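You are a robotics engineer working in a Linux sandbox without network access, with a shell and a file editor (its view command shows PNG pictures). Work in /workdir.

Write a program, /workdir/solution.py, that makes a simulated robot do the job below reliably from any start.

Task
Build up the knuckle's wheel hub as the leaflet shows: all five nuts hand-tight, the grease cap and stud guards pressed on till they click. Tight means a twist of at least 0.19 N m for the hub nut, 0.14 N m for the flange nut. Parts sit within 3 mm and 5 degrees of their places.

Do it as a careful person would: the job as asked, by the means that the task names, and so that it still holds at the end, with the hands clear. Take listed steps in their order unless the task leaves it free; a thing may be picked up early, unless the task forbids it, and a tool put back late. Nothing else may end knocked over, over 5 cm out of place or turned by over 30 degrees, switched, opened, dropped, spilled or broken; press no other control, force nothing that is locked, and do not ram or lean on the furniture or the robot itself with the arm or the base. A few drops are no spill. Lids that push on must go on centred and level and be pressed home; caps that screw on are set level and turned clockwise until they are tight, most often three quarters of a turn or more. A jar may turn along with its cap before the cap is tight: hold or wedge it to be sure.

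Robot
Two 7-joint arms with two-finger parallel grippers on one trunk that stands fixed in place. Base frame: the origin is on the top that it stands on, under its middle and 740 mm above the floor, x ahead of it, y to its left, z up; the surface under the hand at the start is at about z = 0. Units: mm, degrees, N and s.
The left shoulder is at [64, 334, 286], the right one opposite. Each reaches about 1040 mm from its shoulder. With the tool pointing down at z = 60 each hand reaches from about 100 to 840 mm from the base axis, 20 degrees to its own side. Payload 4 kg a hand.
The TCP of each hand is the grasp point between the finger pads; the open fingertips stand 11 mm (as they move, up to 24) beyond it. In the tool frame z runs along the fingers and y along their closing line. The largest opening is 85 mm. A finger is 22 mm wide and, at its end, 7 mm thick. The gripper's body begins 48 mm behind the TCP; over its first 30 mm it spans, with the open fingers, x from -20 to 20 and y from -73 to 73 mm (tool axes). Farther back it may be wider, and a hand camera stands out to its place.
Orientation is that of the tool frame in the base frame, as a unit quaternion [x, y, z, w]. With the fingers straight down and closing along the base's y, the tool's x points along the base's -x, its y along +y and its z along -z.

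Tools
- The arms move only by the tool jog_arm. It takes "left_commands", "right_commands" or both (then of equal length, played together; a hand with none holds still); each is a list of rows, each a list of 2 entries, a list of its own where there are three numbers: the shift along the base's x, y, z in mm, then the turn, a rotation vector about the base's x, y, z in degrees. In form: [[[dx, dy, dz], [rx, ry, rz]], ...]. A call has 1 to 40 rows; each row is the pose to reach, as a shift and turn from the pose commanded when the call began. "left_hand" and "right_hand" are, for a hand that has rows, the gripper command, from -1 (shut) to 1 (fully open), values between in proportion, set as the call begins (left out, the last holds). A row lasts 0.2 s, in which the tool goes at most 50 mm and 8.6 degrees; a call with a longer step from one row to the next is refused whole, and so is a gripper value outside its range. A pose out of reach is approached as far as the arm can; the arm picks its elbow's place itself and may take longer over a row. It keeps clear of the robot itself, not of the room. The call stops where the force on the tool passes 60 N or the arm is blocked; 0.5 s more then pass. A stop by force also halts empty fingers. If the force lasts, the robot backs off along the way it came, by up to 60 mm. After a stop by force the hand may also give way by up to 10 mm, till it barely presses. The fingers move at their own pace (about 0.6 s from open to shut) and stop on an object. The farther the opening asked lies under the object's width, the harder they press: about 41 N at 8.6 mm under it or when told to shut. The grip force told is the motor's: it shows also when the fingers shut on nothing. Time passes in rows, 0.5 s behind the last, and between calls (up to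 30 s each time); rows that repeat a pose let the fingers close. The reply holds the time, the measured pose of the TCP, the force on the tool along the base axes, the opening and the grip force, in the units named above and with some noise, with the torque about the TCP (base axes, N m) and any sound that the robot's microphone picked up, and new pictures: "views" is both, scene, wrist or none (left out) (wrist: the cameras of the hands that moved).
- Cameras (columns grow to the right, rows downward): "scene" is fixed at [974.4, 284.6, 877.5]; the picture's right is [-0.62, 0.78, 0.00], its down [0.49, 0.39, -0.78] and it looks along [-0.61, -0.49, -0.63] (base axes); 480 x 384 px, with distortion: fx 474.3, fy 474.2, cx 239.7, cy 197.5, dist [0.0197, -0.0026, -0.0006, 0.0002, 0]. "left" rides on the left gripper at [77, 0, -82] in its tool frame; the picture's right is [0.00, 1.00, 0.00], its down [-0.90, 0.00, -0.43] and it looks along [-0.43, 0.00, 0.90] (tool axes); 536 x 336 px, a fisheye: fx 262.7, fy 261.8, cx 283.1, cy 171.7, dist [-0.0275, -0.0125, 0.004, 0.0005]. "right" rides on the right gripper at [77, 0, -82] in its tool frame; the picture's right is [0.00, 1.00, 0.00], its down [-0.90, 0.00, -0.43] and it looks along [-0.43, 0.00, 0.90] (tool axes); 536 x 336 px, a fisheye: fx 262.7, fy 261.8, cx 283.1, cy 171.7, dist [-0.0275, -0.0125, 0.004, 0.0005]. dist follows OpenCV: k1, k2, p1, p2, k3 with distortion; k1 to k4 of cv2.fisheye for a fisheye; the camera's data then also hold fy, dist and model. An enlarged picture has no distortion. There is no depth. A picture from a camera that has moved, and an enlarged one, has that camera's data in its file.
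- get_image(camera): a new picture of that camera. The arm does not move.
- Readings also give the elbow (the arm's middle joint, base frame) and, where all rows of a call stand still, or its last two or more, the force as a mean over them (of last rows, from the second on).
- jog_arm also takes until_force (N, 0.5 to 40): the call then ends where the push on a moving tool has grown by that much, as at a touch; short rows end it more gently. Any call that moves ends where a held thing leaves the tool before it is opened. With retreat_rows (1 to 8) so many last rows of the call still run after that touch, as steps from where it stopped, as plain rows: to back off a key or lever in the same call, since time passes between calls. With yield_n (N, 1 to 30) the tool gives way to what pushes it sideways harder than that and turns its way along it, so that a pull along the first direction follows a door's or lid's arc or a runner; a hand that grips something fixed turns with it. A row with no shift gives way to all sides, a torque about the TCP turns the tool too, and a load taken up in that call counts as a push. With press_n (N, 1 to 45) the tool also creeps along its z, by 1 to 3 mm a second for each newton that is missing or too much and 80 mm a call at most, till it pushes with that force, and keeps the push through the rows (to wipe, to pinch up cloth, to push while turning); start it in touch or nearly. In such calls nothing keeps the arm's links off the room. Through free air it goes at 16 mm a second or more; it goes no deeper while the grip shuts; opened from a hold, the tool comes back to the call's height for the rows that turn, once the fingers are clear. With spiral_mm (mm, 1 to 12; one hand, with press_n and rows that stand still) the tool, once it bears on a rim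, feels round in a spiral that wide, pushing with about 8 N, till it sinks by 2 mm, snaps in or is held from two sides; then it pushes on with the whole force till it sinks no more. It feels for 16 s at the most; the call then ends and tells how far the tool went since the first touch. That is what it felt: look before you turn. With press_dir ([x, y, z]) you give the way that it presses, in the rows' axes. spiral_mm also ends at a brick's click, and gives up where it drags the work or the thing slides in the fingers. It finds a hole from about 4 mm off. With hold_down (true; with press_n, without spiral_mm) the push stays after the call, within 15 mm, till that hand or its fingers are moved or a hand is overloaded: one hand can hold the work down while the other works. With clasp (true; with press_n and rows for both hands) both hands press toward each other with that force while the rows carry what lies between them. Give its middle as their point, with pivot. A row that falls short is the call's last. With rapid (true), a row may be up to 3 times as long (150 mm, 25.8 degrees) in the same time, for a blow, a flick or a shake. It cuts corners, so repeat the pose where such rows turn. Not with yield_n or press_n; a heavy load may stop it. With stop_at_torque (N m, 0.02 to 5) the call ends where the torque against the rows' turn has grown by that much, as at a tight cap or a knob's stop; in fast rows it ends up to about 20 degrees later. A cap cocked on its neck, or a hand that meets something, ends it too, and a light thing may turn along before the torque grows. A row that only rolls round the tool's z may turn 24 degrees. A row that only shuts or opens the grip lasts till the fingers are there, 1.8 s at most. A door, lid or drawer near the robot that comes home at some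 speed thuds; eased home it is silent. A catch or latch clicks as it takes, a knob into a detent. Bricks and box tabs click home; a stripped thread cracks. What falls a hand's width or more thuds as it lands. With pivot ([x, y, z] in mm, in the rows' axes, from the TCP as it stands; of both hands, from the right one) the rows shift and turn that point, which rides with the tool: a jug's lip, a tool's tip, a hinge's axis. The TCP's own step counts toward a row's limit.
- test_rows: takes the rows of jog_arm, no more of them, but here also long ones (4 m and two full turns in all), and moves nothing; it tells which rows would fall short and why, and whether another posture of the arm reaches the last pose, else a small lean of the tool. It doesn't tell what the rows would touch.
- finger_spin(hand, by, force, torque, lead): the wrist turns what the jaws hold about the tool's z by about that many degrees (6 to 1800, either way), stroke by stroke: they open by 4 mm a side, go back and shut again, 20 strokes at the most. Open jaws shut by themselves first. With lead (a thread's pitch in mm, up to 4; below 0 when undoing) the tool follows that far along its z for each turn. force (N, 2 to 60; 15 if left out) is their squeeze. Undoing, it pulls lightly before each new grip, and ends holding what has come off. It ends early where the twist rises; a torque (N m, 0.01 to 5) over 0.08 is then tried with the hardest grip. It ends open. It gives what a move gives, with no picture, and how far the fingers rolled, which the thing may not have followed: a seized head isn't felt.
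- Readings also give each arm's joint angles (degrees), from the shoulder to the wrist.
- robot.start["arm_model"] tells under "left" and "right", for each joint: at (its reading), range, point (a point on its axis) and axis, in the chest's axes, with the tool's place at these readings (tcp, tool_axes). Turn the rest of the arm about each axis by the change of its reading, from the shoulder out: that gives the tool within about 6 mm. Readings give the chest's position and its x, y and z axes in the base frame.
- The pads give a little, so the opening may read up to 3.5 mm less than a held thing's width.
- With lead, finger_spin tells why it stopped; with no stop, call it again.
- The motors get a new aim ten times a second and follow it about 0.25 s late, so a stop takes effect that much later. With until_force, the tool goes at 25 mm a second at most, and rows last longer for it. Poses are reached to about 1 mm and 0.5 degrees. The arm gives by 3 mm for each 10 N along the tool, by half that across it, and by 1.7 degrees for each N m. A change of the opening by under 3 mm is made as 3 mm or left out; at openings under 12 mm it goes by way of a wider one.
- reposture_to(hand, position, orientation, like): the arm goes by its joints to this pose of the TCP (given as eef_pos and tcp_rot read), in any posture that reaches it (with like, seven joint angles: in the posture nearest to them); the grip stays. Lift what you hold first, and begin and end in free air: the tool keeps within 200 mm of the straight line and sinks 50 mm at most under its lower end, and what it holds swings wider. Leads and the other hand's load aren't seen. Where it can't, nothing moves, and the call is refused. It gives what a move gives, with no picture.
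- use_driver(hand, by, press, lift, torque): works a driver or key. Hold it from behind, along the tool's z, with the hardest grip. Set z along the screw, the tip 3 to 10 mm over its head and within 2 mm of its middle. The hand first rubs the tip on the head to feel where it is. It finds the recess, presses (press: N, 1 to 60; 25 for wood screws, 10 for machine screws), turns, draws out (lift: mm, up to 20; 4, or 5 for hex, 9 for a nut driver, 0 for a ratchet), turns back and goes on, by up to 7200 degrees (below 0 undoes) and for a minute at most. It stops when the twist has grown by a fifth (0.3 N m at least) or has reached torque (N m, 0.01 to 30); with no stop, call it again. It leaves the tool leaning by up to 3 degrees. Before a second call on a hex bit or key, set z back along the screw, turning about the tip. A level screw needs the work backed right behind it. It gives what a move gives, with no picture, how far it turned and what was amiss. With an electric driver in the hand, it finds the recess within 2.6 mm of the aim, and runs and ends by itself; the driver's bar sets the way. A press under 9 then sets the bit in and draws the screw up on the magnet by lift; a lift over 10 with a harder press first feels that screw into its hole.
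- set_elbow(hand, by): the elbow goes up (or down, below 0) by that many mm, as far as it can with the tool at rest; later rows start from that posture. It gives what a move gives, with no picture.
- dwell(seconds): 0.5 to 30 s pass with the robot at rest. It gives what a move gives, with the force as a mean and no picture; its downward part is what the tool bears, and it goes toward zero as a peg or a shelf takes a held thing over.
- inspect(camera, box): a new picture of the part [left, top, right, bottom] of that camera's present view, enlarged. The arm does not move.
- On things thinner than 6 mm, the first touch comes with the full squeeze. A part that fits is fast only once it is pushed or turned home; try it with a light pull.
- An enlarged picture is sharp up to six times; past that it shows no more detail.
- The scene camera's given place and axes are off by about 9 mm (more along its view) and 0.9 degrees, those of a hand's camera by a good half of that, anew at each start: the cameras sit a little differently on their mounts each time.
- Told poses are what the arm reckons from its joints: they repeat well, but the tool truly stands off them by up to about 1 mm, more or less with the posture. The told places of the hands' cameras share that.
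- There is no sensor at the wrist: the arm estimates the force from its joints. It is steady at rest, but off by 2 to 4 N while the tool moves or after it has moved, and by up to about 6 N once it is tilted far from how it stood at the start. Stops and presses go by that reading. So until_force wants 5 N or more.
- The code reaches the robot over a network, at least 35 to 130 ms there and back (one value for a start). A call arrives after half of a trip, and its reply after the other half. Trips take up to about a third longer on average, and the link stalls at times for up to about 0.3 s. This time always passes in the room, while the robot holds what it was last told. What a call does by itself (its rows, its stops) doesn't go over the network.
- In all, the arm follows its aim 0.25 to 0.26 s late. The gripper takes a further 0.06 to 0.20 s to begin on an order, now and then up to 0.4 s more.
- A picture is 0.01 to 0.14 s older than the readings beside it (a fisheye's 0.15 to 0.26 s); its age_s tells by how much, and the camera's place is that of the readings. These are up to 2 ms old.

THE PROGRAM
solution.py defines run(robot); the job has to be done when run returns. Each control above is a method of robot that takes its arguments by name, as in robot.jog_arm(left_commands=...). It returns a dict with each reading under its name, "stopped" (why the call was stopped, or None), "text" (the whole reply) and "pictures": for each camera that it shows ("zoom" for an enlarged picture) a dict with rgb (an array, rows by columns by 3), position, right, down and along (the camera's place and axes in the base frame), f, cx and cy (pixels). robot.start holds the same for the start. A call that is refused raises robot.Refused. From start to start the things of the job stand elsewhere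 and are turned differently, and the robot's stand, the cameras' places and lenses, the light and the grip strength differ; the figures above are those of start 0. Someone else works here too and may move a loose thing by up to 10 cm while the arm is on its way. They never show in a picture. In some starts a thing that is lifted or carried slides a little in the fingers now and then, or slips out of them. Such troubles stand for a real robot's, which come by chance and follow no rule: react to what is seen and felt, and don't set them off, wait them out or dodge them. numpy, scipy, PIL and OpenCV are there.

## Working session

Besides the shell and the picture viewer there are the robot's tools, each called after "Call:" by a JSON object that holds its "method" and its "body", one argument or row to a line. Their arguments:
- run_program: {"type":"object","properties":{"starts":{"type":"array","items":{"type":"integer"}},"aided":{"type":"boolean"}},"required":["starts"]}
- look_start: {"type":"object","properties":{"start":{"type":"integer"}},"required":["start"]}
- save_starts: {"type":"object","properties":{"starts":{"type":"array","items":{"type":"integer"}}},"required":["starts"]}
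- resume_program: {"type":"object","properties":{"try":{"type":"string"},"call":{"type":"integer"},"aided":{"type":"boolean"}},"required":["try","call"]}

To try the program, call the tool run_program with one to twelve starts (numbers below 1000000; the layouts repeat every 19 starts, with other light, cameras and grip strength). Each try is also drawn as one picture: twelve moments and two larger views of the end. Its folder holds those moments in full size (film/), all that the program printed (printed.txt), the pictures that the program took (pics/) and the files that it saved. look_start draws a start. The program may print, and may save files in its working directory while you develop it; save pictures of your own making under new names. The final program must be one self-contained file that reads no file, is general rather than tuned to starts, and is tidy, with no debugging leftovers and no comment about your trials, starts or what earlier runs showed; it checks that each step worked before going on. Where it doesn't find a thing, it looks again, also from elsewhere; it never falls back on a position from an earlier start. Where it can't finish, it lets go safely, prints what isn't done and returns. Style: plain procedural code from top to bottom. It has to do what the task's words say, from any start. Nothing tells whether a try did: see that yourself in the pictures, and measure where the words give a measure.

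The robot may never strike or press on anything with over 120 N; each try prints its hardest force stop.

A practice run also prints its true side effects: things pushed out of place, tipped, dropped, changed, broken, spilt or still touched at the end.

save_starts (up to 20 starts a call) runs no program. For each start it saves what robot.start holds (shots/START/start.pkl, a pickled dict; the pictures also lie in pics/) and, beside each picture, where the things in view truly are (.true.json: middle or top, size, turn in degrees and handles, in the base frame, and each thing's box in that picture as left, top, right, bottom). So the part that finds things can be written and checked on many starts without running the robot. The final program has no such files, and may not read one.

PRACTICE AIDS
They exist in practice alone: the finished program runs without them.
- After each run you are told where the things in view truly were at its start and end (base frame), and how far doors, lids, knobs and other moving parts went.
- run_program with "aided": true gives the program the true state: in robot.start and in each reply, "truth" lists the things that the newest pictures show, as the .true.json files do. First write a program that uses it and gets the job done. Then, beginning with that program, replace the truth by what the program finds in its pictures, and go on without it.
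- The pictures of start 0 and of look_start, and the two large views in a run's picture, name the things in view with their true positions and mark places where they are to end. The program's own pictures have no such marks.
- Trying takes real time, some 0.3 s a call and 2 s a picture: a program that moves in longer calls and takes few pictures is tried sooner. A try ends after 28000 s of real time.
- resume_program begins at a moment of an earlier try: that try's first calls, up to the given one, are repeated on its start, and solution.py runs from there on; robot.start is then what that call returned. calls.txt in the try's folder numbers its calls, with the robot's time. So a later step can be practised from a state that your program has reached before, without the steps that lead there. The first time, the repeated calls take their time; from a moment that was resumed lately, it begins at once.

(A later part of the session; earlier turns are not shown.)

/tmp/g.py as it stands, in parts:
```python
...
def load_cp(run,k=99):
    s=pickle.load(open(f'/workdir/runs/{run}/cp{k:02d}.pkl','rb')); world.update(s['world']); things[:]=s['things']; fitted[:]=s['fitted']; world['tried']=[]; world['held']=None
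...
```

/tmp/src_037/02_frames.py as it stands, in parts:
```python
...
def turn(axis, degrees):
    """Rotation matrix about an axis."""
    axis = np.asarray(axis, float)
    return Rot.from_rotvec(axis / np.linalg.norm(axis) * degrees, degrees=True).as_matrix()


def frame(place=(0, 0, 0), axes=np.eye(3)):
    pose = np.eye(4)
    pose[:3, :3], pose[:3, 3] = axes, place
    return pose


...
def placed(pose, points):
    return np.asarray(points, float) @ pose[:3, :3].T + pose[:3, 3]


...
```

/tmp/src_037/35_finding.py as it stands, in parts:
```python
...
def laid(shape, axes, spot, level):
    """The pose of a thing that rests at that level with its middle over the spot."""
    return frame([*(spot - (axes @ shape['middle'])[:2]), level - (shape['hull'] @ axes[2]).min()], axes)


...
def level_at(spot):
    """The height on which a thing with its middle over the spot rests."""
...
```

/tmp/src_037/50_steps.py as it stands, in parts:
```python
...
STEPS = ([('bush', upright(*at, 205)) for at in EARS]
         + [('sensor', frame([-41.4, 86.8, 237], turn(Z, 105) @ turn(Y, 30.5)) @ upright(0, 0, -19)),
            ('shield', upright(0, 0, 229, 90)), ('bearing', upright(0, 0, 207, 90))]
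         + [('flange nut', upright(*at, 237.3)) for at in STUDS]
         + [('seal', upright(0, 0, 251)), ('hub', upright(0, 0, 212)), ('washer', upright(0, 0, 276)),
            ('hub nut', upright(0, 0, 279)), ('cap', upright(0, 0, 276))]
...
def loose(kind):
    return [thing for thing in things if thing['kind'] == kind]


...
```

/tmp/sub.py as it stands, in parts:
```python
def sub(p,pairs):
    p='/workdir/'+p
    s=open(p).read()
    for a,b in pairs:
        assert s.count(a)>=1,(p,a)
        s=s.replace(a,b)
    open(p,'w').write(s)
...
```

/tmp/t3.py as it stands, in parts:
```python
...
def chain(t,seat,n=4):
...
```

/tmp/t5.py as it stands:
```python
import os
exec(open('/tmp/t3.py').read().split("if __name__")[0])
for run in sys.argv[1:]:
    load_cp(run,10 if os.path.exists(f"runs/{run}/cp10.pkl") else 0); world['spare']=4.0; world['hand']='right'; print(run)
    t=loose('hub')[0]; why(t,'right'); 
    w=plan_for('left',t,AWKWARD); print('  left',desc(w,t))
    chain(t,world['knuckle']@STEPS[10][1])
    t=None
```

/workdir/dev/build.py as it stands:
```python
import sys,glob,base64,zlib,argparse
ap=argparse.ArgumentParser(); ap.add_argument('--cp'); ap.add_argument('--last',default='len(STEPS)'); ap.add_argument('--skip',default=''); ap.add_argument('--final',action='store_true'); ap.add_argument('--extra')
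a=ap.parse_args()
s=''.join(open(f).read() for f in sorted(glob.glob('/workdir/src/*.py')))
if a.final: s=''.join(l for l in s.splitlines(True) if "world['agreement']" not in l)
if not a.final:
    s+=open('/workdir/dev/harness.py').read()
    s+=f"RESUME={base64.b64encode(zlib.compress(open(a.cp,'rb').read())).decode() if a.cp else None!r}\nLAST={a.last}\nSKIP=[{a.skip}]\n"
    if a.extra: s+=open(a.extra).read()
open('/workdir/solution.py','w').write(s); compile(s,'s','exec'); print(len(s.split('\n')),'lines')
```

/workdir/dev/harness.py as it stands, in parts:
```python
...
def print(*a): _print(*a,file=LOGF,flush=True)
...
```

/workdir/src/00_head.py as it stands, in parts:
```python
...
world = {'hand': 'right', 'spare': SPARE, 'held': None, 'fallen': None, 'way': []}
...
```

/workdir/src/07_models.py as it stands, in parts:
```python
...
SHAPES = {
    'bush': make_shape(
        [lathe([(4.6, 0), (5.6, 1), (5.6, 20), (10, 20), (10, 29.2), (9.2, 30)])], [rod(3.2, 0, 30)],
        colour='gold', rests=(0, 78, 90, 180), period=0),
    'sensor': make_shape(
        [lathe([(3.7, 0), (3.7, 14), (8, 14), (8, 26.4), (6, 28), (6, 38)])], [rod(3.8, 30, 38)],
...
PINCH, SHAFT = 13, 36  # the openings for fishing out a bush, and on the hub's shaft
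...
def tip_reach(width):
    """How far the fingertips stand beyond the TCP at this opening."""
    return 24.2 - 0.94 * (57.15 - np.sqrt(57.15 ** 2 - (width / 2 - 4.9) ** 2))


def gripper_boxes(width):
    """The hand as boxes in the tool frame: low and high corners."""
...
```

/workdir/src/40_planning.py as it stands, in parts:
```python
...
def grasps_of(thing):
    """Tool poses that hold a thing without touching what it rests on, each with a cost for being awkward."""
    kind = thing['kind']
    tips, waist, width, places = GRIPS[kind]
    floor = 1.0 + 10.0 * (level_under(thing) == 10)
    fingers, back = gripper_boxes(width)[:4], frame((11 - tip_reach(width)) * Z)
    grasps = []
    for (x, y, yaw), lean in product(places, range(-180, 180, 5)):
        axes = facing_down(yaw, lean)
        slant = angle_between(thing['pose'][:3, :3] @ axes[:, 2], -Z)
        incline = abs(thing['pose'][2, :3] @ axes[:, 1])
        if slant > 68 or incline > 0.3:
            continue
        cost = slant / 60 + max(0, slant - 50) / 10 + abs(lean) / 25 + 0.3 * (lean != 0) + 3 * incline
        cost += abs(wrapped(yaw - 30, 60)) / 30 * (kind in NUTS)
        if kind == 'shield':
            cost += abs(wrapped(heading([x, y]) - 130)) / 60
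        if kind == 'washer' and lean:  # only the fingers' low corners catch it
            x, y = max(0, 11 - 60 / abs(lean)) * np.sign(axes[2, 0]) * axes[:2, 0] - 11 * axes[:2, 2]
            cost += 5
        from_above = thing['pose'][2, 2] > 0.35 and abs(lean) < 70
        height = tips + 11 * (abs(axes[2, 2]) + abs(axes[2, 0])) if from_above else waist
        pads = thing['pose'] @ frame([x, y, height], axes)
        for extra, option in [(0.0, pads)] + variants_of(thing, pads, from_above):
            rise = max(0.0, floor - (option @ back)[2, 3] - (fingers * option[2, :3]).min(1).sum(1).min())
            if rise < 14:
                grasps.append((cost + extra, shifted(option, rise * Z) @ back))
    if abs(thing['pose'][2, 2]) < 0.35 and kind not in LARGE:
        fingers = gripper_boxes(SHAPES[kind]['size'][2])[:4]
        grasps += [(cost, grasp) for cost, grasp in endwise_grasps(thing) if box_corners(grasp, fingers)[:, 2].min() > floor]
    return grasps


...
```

```bash
cd /workdir; export OMP_NUM_THREADS=1 OPENBLAS_NUM_THREADS=1; python3 - <<'E'
exec(open('/tmp/sub.py').read())
sub('src/40_planning.py',[("""    fingers, back = gripper_boxes(width)[:4], frame((11 - tip_reach(width)) * Z)
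    grasps = []
""","""    grasps = []
"""),
("""        pads = thing['pose'] @ frame([x, y, height], axes)
""","""        pads = thing['pose'] @ frame([x, y, height], axes)
        opening = SHAFT if kind == 'hub' and not from_above else width
        fingers, back = gripper_boxes(opening)[:4], frame((11 - tip_reach(opening)) * Z)
"""),
])
E
(timeout 200 python3 /tmp/t5.py 037_start1018 038_start1018 028_start87 037_start1019 > /tmp/o1 &  timeout 200 python3 /tmp/t5.py 037_start1016 033_start142 034_start1000 > /tmp/o2; wait); cat /tmp/o1 /tmp/o2 | cut -c1-250
```

```text
037_start1018
right {'hand': 26, 'way': 7, 'ok': 7, 'own': 81, 'joints': 105} [(11.8, 1.9, 10.0, 52, 45, False), (9.9, 1.6, 6.8, 57, 44, False), (9.3, 2.3, 9.5, 47, 46, True), (8.1, 1.6, 10.8, 57, 44, False)]
  left slant 47 head 46 pads [ 0.  0. 30.] cant 0 n33 lift 3
  room 5.1 span 36 tilt 54 at [ 299. -111.] slant 47 head 46 pads [ 0.  0. 30.] cant 0 n30 lift 3 askew 100 cam top 2s
     down slant 43 carry 103 maxz 385 minjoint 5 7s
     roll 0
  room 20.0 span 62 tilt 57 at [ 257. -626.] slant 47 head 30 pads [ 1.  0. 46.] cant 0 n30 lift 3 askew 10 cam under 1s
  placeable
038_start1018
right {'way': 10, 'hand': 24, 'ok': 5, 'own': 82, 'joints': 105} [(11.3, 1.9, 10.0, 52, 45, False), (9.4, 1.7, 6.8, 57, 44, False), (8.8, 2.3, 9.5, 47, 46, True), (7.8, 1.7, 10.8, 57, 44, False)]
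  left slant 38 head 49 pads [ 0. -0. 24.] cant -0 n28 lift 3
  room 4.1 span 36 tilt 54 at [ 299. -112.] slant 38 head 49 pads [ 0. -0. 24.] cant -0 n27 lift 3 askew 90 cam under 2s
     down slant 33 carry 70 maxz 387 minjoint 19 9s
     roll 0
  room 20.0 span 62 tilt 57 at [ 269. -788.] slant 47 head 60 pads [ 1. -0. 46.] cant 0 n30 lift 3 askew 10 cam top 1s
  placeable
028_start87
right {'hand': 25, 'way': 3, 'ok': 9, 'own': 83, 'joints': 106} [(8.6, 2.6, 9.5, 48, 44, True), (6.7, 2.3, 6.0, 52, 43, True), (6.5, 2.3, 10.0, 52, 43, True), (6.4, 3.2, 9.2, 43, 46, True)]
  left slant 48 head 44 pads [ 0. -0. 30.] cant 0 n30 lift 3
  room 4.9 span 36 tilt 53 at [ 298. -113.] slant 48 head 44 pads [ 0. -0. 30.] cant 0 n28 lift 3 askew 100 cam top 1s
     down slant 43 carry 101 maxz 363 minjoint 6 12s
     roll 0
  room 20.0 span 62 tilt 57 at [ 257. -626.] slant 47 head 30 pads [ 1.  0. 46.] cant 0 n30 lift 3 askew 10 cam under 1s
  placeable
037_start1019
right {'joints': 110, 'own': 99, 'arm': 4, 'hand': 13, 'ok': 6, 'way': 2} [(11.0, 19.9, 9.1, 34, -45, False), (11.0, 19.9, 9.1, 34, -45, False), (9.6, 17.2, 5.7, 44, -50, True), (9.4, 18.5, 9.4, 39, -48, True)]
  left slant 44 head -50 pads [ 0.  0. 30.] cant -0 n27 lift 3
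  room 9.6 span 36 tilt 59 at [229.   3.] slant 44 head -50 pads [ 0.  0. 30.] cant -0 n29 lift 3 askew 100 cam top 1s
     down slant 43 carry 55 maxz 349 minjoint 12 10s
     roll -15
  room 20.0 span 62 tilt 57 at [ 361. -581.] slant 47 head 42 pads [ 1.  0. 46.] cant -0 n29 lift 3 askew 10 cam under 1s
  placeable
037_start1016
right {'hand': 34, 'ok': 7, 'way': 2, 'own': 105, 'joints': 78} [(6.7, 13.5, 8.7, 37, 126, True), (6.1, 30.4, 5.2, 43, 103, False), (6.1, 14.8, 5.2, 43, 103, False), (4.9, 28.0, 9.0, 38, 102, True)]
  left None
  room 3.2 span 36 tilt 53 at [ 211. -113.] slant 47 head 105 pads [ 0. -0. 30.] cant -0 n30 lift 3 askew 100 cam under 1s
     down slant 43 carry 62 maxz 373 minjoint 13 7s
     roll 0
  room 20.0 span 62 tilt 57 at [ 282. -601.] slant 42 head 30 pads [ 1. -0. 47.] cant 0 n28 lift 3 askew 15 cam under 1s
  placeable
033_start142
right {'hand': 35, 'way': 5, 'ok': 4, 'own': 102, 'joints': 78} [(6.2, 30.5, 5.2, 42, 103, False), (6.2, 15.2, 5.2, 42, 103, False), (6.1, 14.5, 8.7, 37, 126, False), (5.1, 28.1, 9.0, 37, 101, True)]
  left None
  room 5.1 span 36 tilt 54 at [ 211. -112.] slant 37 head 101 pads [ 0. -0. 24.] cant -0 n27 lift 3 askew 90 cam under 1s
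     down slant 33 carry 57 maxz 325 minjoint 15 7s
     roll 0
  room 20.0 span 62 tilt 57 at [ 342. -760.] slant 47 head 180 pads [ 1. -0. 46.] cant -0 n30 lift 3 askew 10 cam top 0s
  placeable
034_start1000
right {'joints': 104, 'own': 98, 'arm': 6, 'hand': 15, 'ok': 3, 'way': 2} [(10.4, 19.2, 9.2, 37, -47, False), (10.4, 19.2, 9.2, 37, -47, False), (8.7, 18.0, 9.4, 41, -49, True), (7.5, 5.0, 5.7, 46, -51, True)]
  left slant 46 head -51 pads [ 0.  0. 30.] cant -0 n28 lift 3
  room 7.5 span 36 tilt 56 at [228.   5.] slant 46 head -51 pads [ 0.  0. 30.] cant -0 n30 lift 3 askew 100 cam top 1s
     down slant 43 carry 54 maxz 332 minjoint 10 9s
     roll -15
  room 20.0 span 62 tilt 57 at [ 336. -581.] slant 47 head 42 pads [ 1.  0. 46.] cant 0 n29 lift 3 askew 10 cam under 1s
  placeable
```

```bash
cd /workdir; export OMP_NUM_THREADS=1 OPENBLAS_NUM_THREADS=1; for f in runs/03[2-7]*/trace.txt; do n=$(grep -h "Going on" $f | grep -c "to be seen\|no way to\|no room"); [ $n -gt 0 ] && echo "$f $n $(grep -h 'Going on' $f | grep -o 'to be seen\|no way to\|no room' | tr '\n' ',') $(grep -o 'finished at\|failed in step.*' $f)"; done
cat > /tmp/t6.py <<'E'
import os
exec(open('/tmp/t3.py').read().split("if __name__")[0])
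rng=np.random.default_rng(int(sys.argv[1]))
for kind,step in eval(sys.argv[2]):
  for tilt in [t for t in SHAPES[kind]['rests'] if t>60]:
    load_cp(sys.argv[3],step); world['spare']=4.0; world['hand']='right'
    t=loose(kind)[0]; sh=SHAPES[kind]; spot=placed(t['pose'],sh['middle'])[:2]
    t['pose']=laid(sh,turn(Z,rng.uniform(0,360))@turn(Y,tilt),spot,level_at(spot))
    print(kind,tilt); chain(t,world['knuckle']@STEPS[step][1])
E
(timeout 150 python3 /tmp/t6.py 1 "[('bush',0),('sensor',2),('cap',13)]" 037_start1021 > /tmp/o1 &  timeout 150 python3 /tmp/t6.py 2 "[('guard',14),('flange nut',5),('hub nut',12),('guard',16),('bush',1)]" 037_start1022 > /tmp/o2; wait); cat /tmp/o1 /tmp/o2 | cut -c1-150
```

```text
runs/032_start102/trace.txt 1 no way to, failed in step shield 1329.1
runs/032_start108/trace.txt 1 no way to, failed in step shield 686.7
runs/032_start109/trace.txt 1 no way to, failed in step bearing 876.5
runs/032_start112/trace.txt 1 no way to, failed in step guard 4601.8
runs/032_start133/trace.txt 4 no way to,no way to,no way to,no way to, finished at
runs/032_start98/trace.txt 1 no way to, failed in step shield 1196.8
runs/032_start99/trace.txt 2 no way to,no way to, failed in step guard 4371.9
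runs/033_start141/trace.txt 4 no room,no room,no room,no room, failed in step shield 869.5
runs/033_start142/trace.txt 3 no way to,no way to,no room, failed in step hub 2543.4
runs/033_start143/trace.txt 1 no way to, failed in step bearing 1000.5
runs/033_start144/trace.txt 1 no way to, failed in step bearing 987.7
runs/033_start148/trace.txt 1 no way to, failed in step washer 2373.4
runs/033_start151/trace.txt 1 no way to, failed in step guard 2890.2
runs/037_start1015/trace.txt 4 no way to,no way to,no way to,no way to, failed in step hub nut 1845.4
runs/037_start1016/trace.txt 1 no room, finished at
runs/037_start1020/trace.txt 1 no way to, finished at
bush 78
  room 14.1 span 20 tilt 78 at [207.  26.] slant 2 head 4 pads [-2. -0. 27.] cant -0 n23 lift 30 askew 80 cam under 1s
     down slant 2 carry 14 maxz 85 minjoint 18 1s
  room 13.1 span 20 tilt 78 at [423.  83.] slant 48 head 150 pads [-6. -0. 29.] cant 0 n26 lift 30 askew 30 cam top 1s
  placeable
bush 90
  room 10.2 span 20 tilt 90 at [178.  29.] slant 20 head -18 pads [-6. -0. 27.] cant 0 n23 lift 30 askew 70 cam under 1s
     down slant 8 carry 14 maxz 69 minjoint 28 0s
  room 8.9 span 20 tilt 78 at [397.  97.] slant 38 head -30 pads [-6.  0. 29.] cant -0 n25 lift 30 askew 40 cam top 3s
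  placeable
bush 180
  room 9.7 span 20 tilt 180 at [192.  25.] slant 45 head 67 pads [-1.  0. 13.] cant 0 n25 lift 30 askew 135 cam under 3s
     down slant 45 carry 19 maxz 64 minjoint 23 0s
  room 19.4 span 20 tilt 90 at [418.  77.] slant 50 head 120 pads [-2.  1. 28.] cant 0 n26 lift 30 askew 40 cam top 1s
  placeable
sensor 90
  room 10.3 span 16 tilt 90 at [276.  88.] slant 25 head -18 pads [-9. -0. 22.] cant 0 n23 lift 30 askew 65 cam under 1s
     down slant 25 carry 8 maxz 68 minjoint 45 0s
  room 11.0 span 16 tilt 90 at [394. 100.] slant 45 head -30 pads [-9. -0. 23.] cant 0 n26 lift 30 askew 45 cam top 1s
  placeable
sensor 180
  room 9.8 span 16 tilt 180 at [294.  82.] slant 45 head 22 pads [ 0. -1. 21.] cant 0 n25 lift 30 askew 135 cam under 4s
     down slant 45 carry 18 maxz 65 minjoint 15 0s
  room 11.0 span 16 tilt 90 at [394. 100.] slant 45 head -30 pads [ 0. -2. 23.] cant 0 n26 lift 30 askew 45 cam top 1s
  placeable
cap 90
  room 20.0 span 24.0 tilt 90 at [245. 221.] slant 0 head -180 pads [-5. -0. 12.] cant -90 n23 lift 30 askew 90 cam under 1s
     down slant 3 carry 25 maxz 78 minjoint 41 0s
  room 20.0 span 43 tilt 90 at [204. 250.] slant 40 head -63 pads [ 1. -0. 13.] cant 0 n26 lift 30 askew 50 cam top 1s
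  placeable
cap 180
  room 13.0 span 43 tilt 180 at [235. 226.] slant 50 head -47 pads [ 1. -0.  8.] cant -0 n28 lift 30 askew 130 cam top 3s
     down slant 40 carry 23 maxz 70 minjoint 34 0s
  room 20.0 span 43 tilt 90 at [400. 171.] slant 50 head -30 pads [ 1. -0. 13.] cant 0 n28 lift 30 askew 40 cam top 1s
  placeable
guard 90
  room 9.0 span 17 tilt 90 at [ 360. -152.] slant 35 head 94 pads [-9. -0. 16.] cant 0 n25 lift 30 askew 55 cam top 2s
     down slant 35 carry 6 maxz 67 minjoint 19 0s
  room 19.3 span 17 tilt 90 at [ 435. -123.] slant 50 head 90 pads [-9. -0. 16.] cant -0 n27 lift 30 askew 40 cam top 1s
  placeable
guard 180
  room 9.8 span 17 tilt 180 at [ 359. -140.] slant 45 head 32 pads [-0. -1.  8.] cant 0 n25 lift 30 askew 135 cam under 5s
     down slant 45 carry 20 maxz 64 minjoint 25 1s
  room 11.5 span 17 tilt 90 at [ 441. -121.] slant 45 head 120 pads [-1. -2. 16.] cant 0 n27 lift 30 askew 45 cam top 3s
  placeable
flange nut 90
  room 1.8 span 19 tilt 90 at [ 398. -351.] slant 38 head -47 pads [-10.   0.  10.] cant 0 n26 lift 30 askew 55 cam under 9s
     down slant 55 carry 20 maxz 79 minjoint 17 1s
  room 20.0 span 19 tilt 0 at [ 410. -535.] slant 0 head 82 pads [ 0.  0. 15.] cant -0 n22 lift 30 askew 0 cam top 2s
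  placeable
flange nut 180
  room 6.3 span 19 tilt 180 at [ 400. -357.] slant 45 head 3 pads [-1. -0. -4.] cant -0 n25 lift 30 askew 135 cam under 3s
     down slant 45 carry 24 maxz 64 minjoint 22 1s
  room 19.4 span 19 tilt 90 at [ 413. -529.] slant 50 head -120 pads [-2. -1. 10.] cant -0 n28 lift 30 askew 40 cam top 1s
  placeable
hub nut 90
  room 20.0 span 13.0 tilt 90 at [ 465. -312.] slant 24 head -54 pads [-5.  2.  6.] cant nan n25 lift 30 askew 90 cam under 10s
     down slant 3 carry 16 maxz 71 minjoint 25 0s
  room 15.6 span 26 tilt 90 at [ 413. -529.] slant 51 head -113 pads [-6.  2. 10.] cant 0 n28 lift 30 askew 40 cam top 1s
  placeable
guard 90
  room 16.8 span 25.1 tilt 90 at [204. 169.] slant 0 head -180 pads [-5. -0. 13.] cant 90 n23 lift 30 askew 90 cam under 1s
     down slant 3 carry 13 maxz 65 minjoint 32 0s
  room 18.1 span 17 tilt 90 at [174. 196.] slant 50 head -28 pads [-9. -0. 16.] cant -0 n28 lift 30 askew 40 cam top 1s
  placeable
guard 180
  room 10.7 span 17 tilt 180 at [203. 156.] slant 50 head -37 pads [ 0. -1.  8.] cant -0 n28 lift 30 askew 130 cam top 3s
     down slant 40 carry 17 maxz 65 minjoint 23 1s
  room 19.3 span 17 tilt 90 at [329. 151.] slant 50 head -60 pads [ 1. -2. 16.] cant -0 n28 lift 30 askew 40 cam top 1s
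  placeable
bush 78
  room 20.0 span 20 tilt 78 at [480. -51.] slant 33 head 20 pads [-6. -0. 29.] cant -0 n23 lift 30 askew 45 cam under 1s
  placeable
bush 90
  room 16.6 span 20 tilt 90 at [496. -61.] slant 45 head 99 pads [-7. -0. 28.] cant -0 n26 lift 30 askew 45 cam top 2s
  placeable
bush 180
  room 14.5 span 20 tilt 180 at [494. -46.] slant 50 head -93 pads [-1.  0. 13.] cant 0 n28 lift 30 askew 130 cam top 3s
     down slant 40 carry 23 maxz 65 minjoint 18 0s
  room 14.9 span 20 tilt 90 at [448. -68.] slant 40 head 150 pads [-2.  1. 28.] cant -0 n26 lift 30 askew 50 cam top 2s
  placeable
<string>:11: RuntimeWarning: invalid value encountered in arcsin
```

```bash
cd /workdir; cp -r src /tmp/src_039; python3 dev/build.py --final; grep -n "agreement'\]\|pickle\|open(\|harness" solution.py; python3 - <<'E'
import ast,builtins
s=open('/workdir/solution.py').read(); t=ast.parse(s)
top=set(dir(builtins))
for n in ast.walk(t):
    if isinstance(n,(ast.FunctionDef,)): top.add(n.name); [top.add(a.arg) for a in n.args.args+n.args.kwonlyargs]; n.args.vararg and top.add(n.args.vararg.arg); n.args.kwarg and top.add(n.args.kwarg.arg)
    if isinstance(n,ast.Lambda): [top.add(a.arg) for a in n.args.args]
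    if isinstance(n,ast.Name) and isinstance(n.ctx,ast.Store): top.add(n.id)
    if isinstance(n,ast.alias): top.add(n.asname or n.name)
    if isinstance(n,ast.ExceptHandler) and n.name: top.add(n.name)
used={n.id for n in ast.walk(t) if isinstance(n,ast.Name) and isinstance(n.ctx,ast.Load)}
print('undefined',used-top)
print('unused',[n.name for n in t.body if isinstance(n,ast.FunctionDef) and n.name not in used], [x.id for n in t.body if isinstance(n,ast.Assign) for g in n.targets for x in ast.walk(g) if isinstance(x,ast.Name) and x.id not in used])
E
diff -r /tmp/src_037 src
```

```text
1862 lines
1465:def bore_is_open(view, pose):
1486:    return None if agreement < least or kind == 'washer' and bore_is_open(view, pose) else pose
undefined set()
unused ['run'] []
diff -r /tmp/src_037/00_head.py src/00_head.py
22a23
> FLATTEST = 0.35  # the least downward share of the fingers' direction when a part is set down
diff -r /tmp/src_037/07_models.py src/07_models.py
110c110
< PINCH = 13
---
> PINCH, SHAFT = 13, 36  # the openings for fishing out a bush, and on the hub's shaft
115a116,117
>     if kind == 'hub' and held[2, 2] > -0.4 and placed(np.linalg.inv(held), 12 * Z)[2] < 38:
>         return SHAFT
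diff -r /tmp/src_037/40_planning.py src/40_planning.py
113c113
<         return [(1.5, shifted(pads, -down * axis)) for down in (8, 16) if thing['kind'] == 'hub' and not from_above]
---
>         return [(4.0, shifted(pads, -6 * axis))] * (thing['kind'] == 'hub' and not from_above)  # any lower, its weight swings it
142d141
<     fingers, back = gripper_boxes(width)[:4], frame((11 - tip_reach(width)) * Z)
152d150
<         cost += 8 * (abs(lean) > 140)  # held from its foot, a part can only be set down on its head again
160a159,160
>         opening = SHAFT if kind == 'hub' and not from_above else width
>         fingers, back = gripper_boxes(opening)[:4], frame((11 - tip_reach(opening)) * Z)
221a222,234
> def rests_for(kind, held, steep):
>     """The tilts, from upright on, at which the held part can be laid down with the hand that steep and off the bench.
>     Each comes with the part's axes and how far it has to drop."""
>     shape, boxes = SHAPES[kind], gripper_boxes(span(kind, held) + 10)
>     fingers, body = (box_corners(np.linalg.inv(held), part) for part in (boxes[:4], boxes[4:]))
>     for tilt in sorted({*shape['rests'], *(-tilt for tilt in shape['rests'])}, key=abs):
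>         axes = turn(Y, tilt) @ turn(Z, -heading(held[2, :3] + 0.05 * held[0, :3]))
>         low = (shape['hull'] @ axes[2]).min()
>         drop = max(0.0, low - (fingers @ axes[2]).min())
>         if (axes @ held[2, :3])[2] < -steep and drop < 20 and (body @ axes[2]).min() > low - drop + world['spare']:
>             yield abs(tilt), axes, drop
> 
> 
233a247,248
>         if held[2, 2] > 0 and all(tilt == 180 for tilt, _, _ in rests_for(kind, held, FLATTEST)):
>             cost += 8  # held like this, the part could only be set down on its head
244a260,266
> def next_way(spot, rest, lying):
>     """Roughly the way up from the next grasp of a part that is set down like this."""
>     grasp = frame([*spot, 40], facing_down(heading(-rest[:3, 2]), -45 * lying))
>     back = grasp @ frame(-70 * Z)
>     return [grasp, back] + arc(back, perch(back), 60)
> 
> 
253,258c275,277
<     fingers = box_corners(np.linalg.inv(held), gripper_boxes(span(kind, held) + 10)[:4])
<     tilts = sorted({*shape['rests'], *(-tilt for tilt in shape['rests'])}, key=abs)
<     for tilt, bound, steep in [*product(tilts, (0.3, 1.5), [0.55]), *product(tilts, (1.5, 6), [0.35])]:
<         axes = turn(Y, tilt) @ turn(Z, -heading(held[2, :3] + 0.05 * held[0, :3]))
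<         drop = max(0.0, (shape['hull'] @ axes[2]).min() - (fingers @ axes[2]).min())
<         for spot in spots[np.argsort(-merit)[:60:4]] if (axes @ held[2, :3])[2] < -steep and drop < 20 else ():
---
>     options = [*product(rests_for(kind, held, 0.55), (0.3, 1.5)), *product(rests_for(kind, held, FLATTEST), (1.5, 6))]
>     for (tilt, axes, drop), bound in sorted(options, key=lambda option: option[0][0] == 180):
>         for spot in spots[np.argsort(-merit)[:60 if bound < 1 else 120:4]]:
261,262c280,281
<                 next_grasp = frame([*spot, 40], facing_down(heading(-rest[:3, 2]), -45 * (0 < abs(tilt) < 180)))
<                 way = way_cost([next_grasp], 50, scene) < bound / 3 and way_out(rest @ np.linalg.inv(held), kind, held, scene, bound)[0]
---
>                 handy = bound > 2 or way_cost(next_way(spot, rest, 0 < tilt < 180), 50, scene, bound=bound / 3) < bound
>                 way = handy and way_out(rest @ np.linalg.inv(held), kind, held, scene, bound)[0]
```

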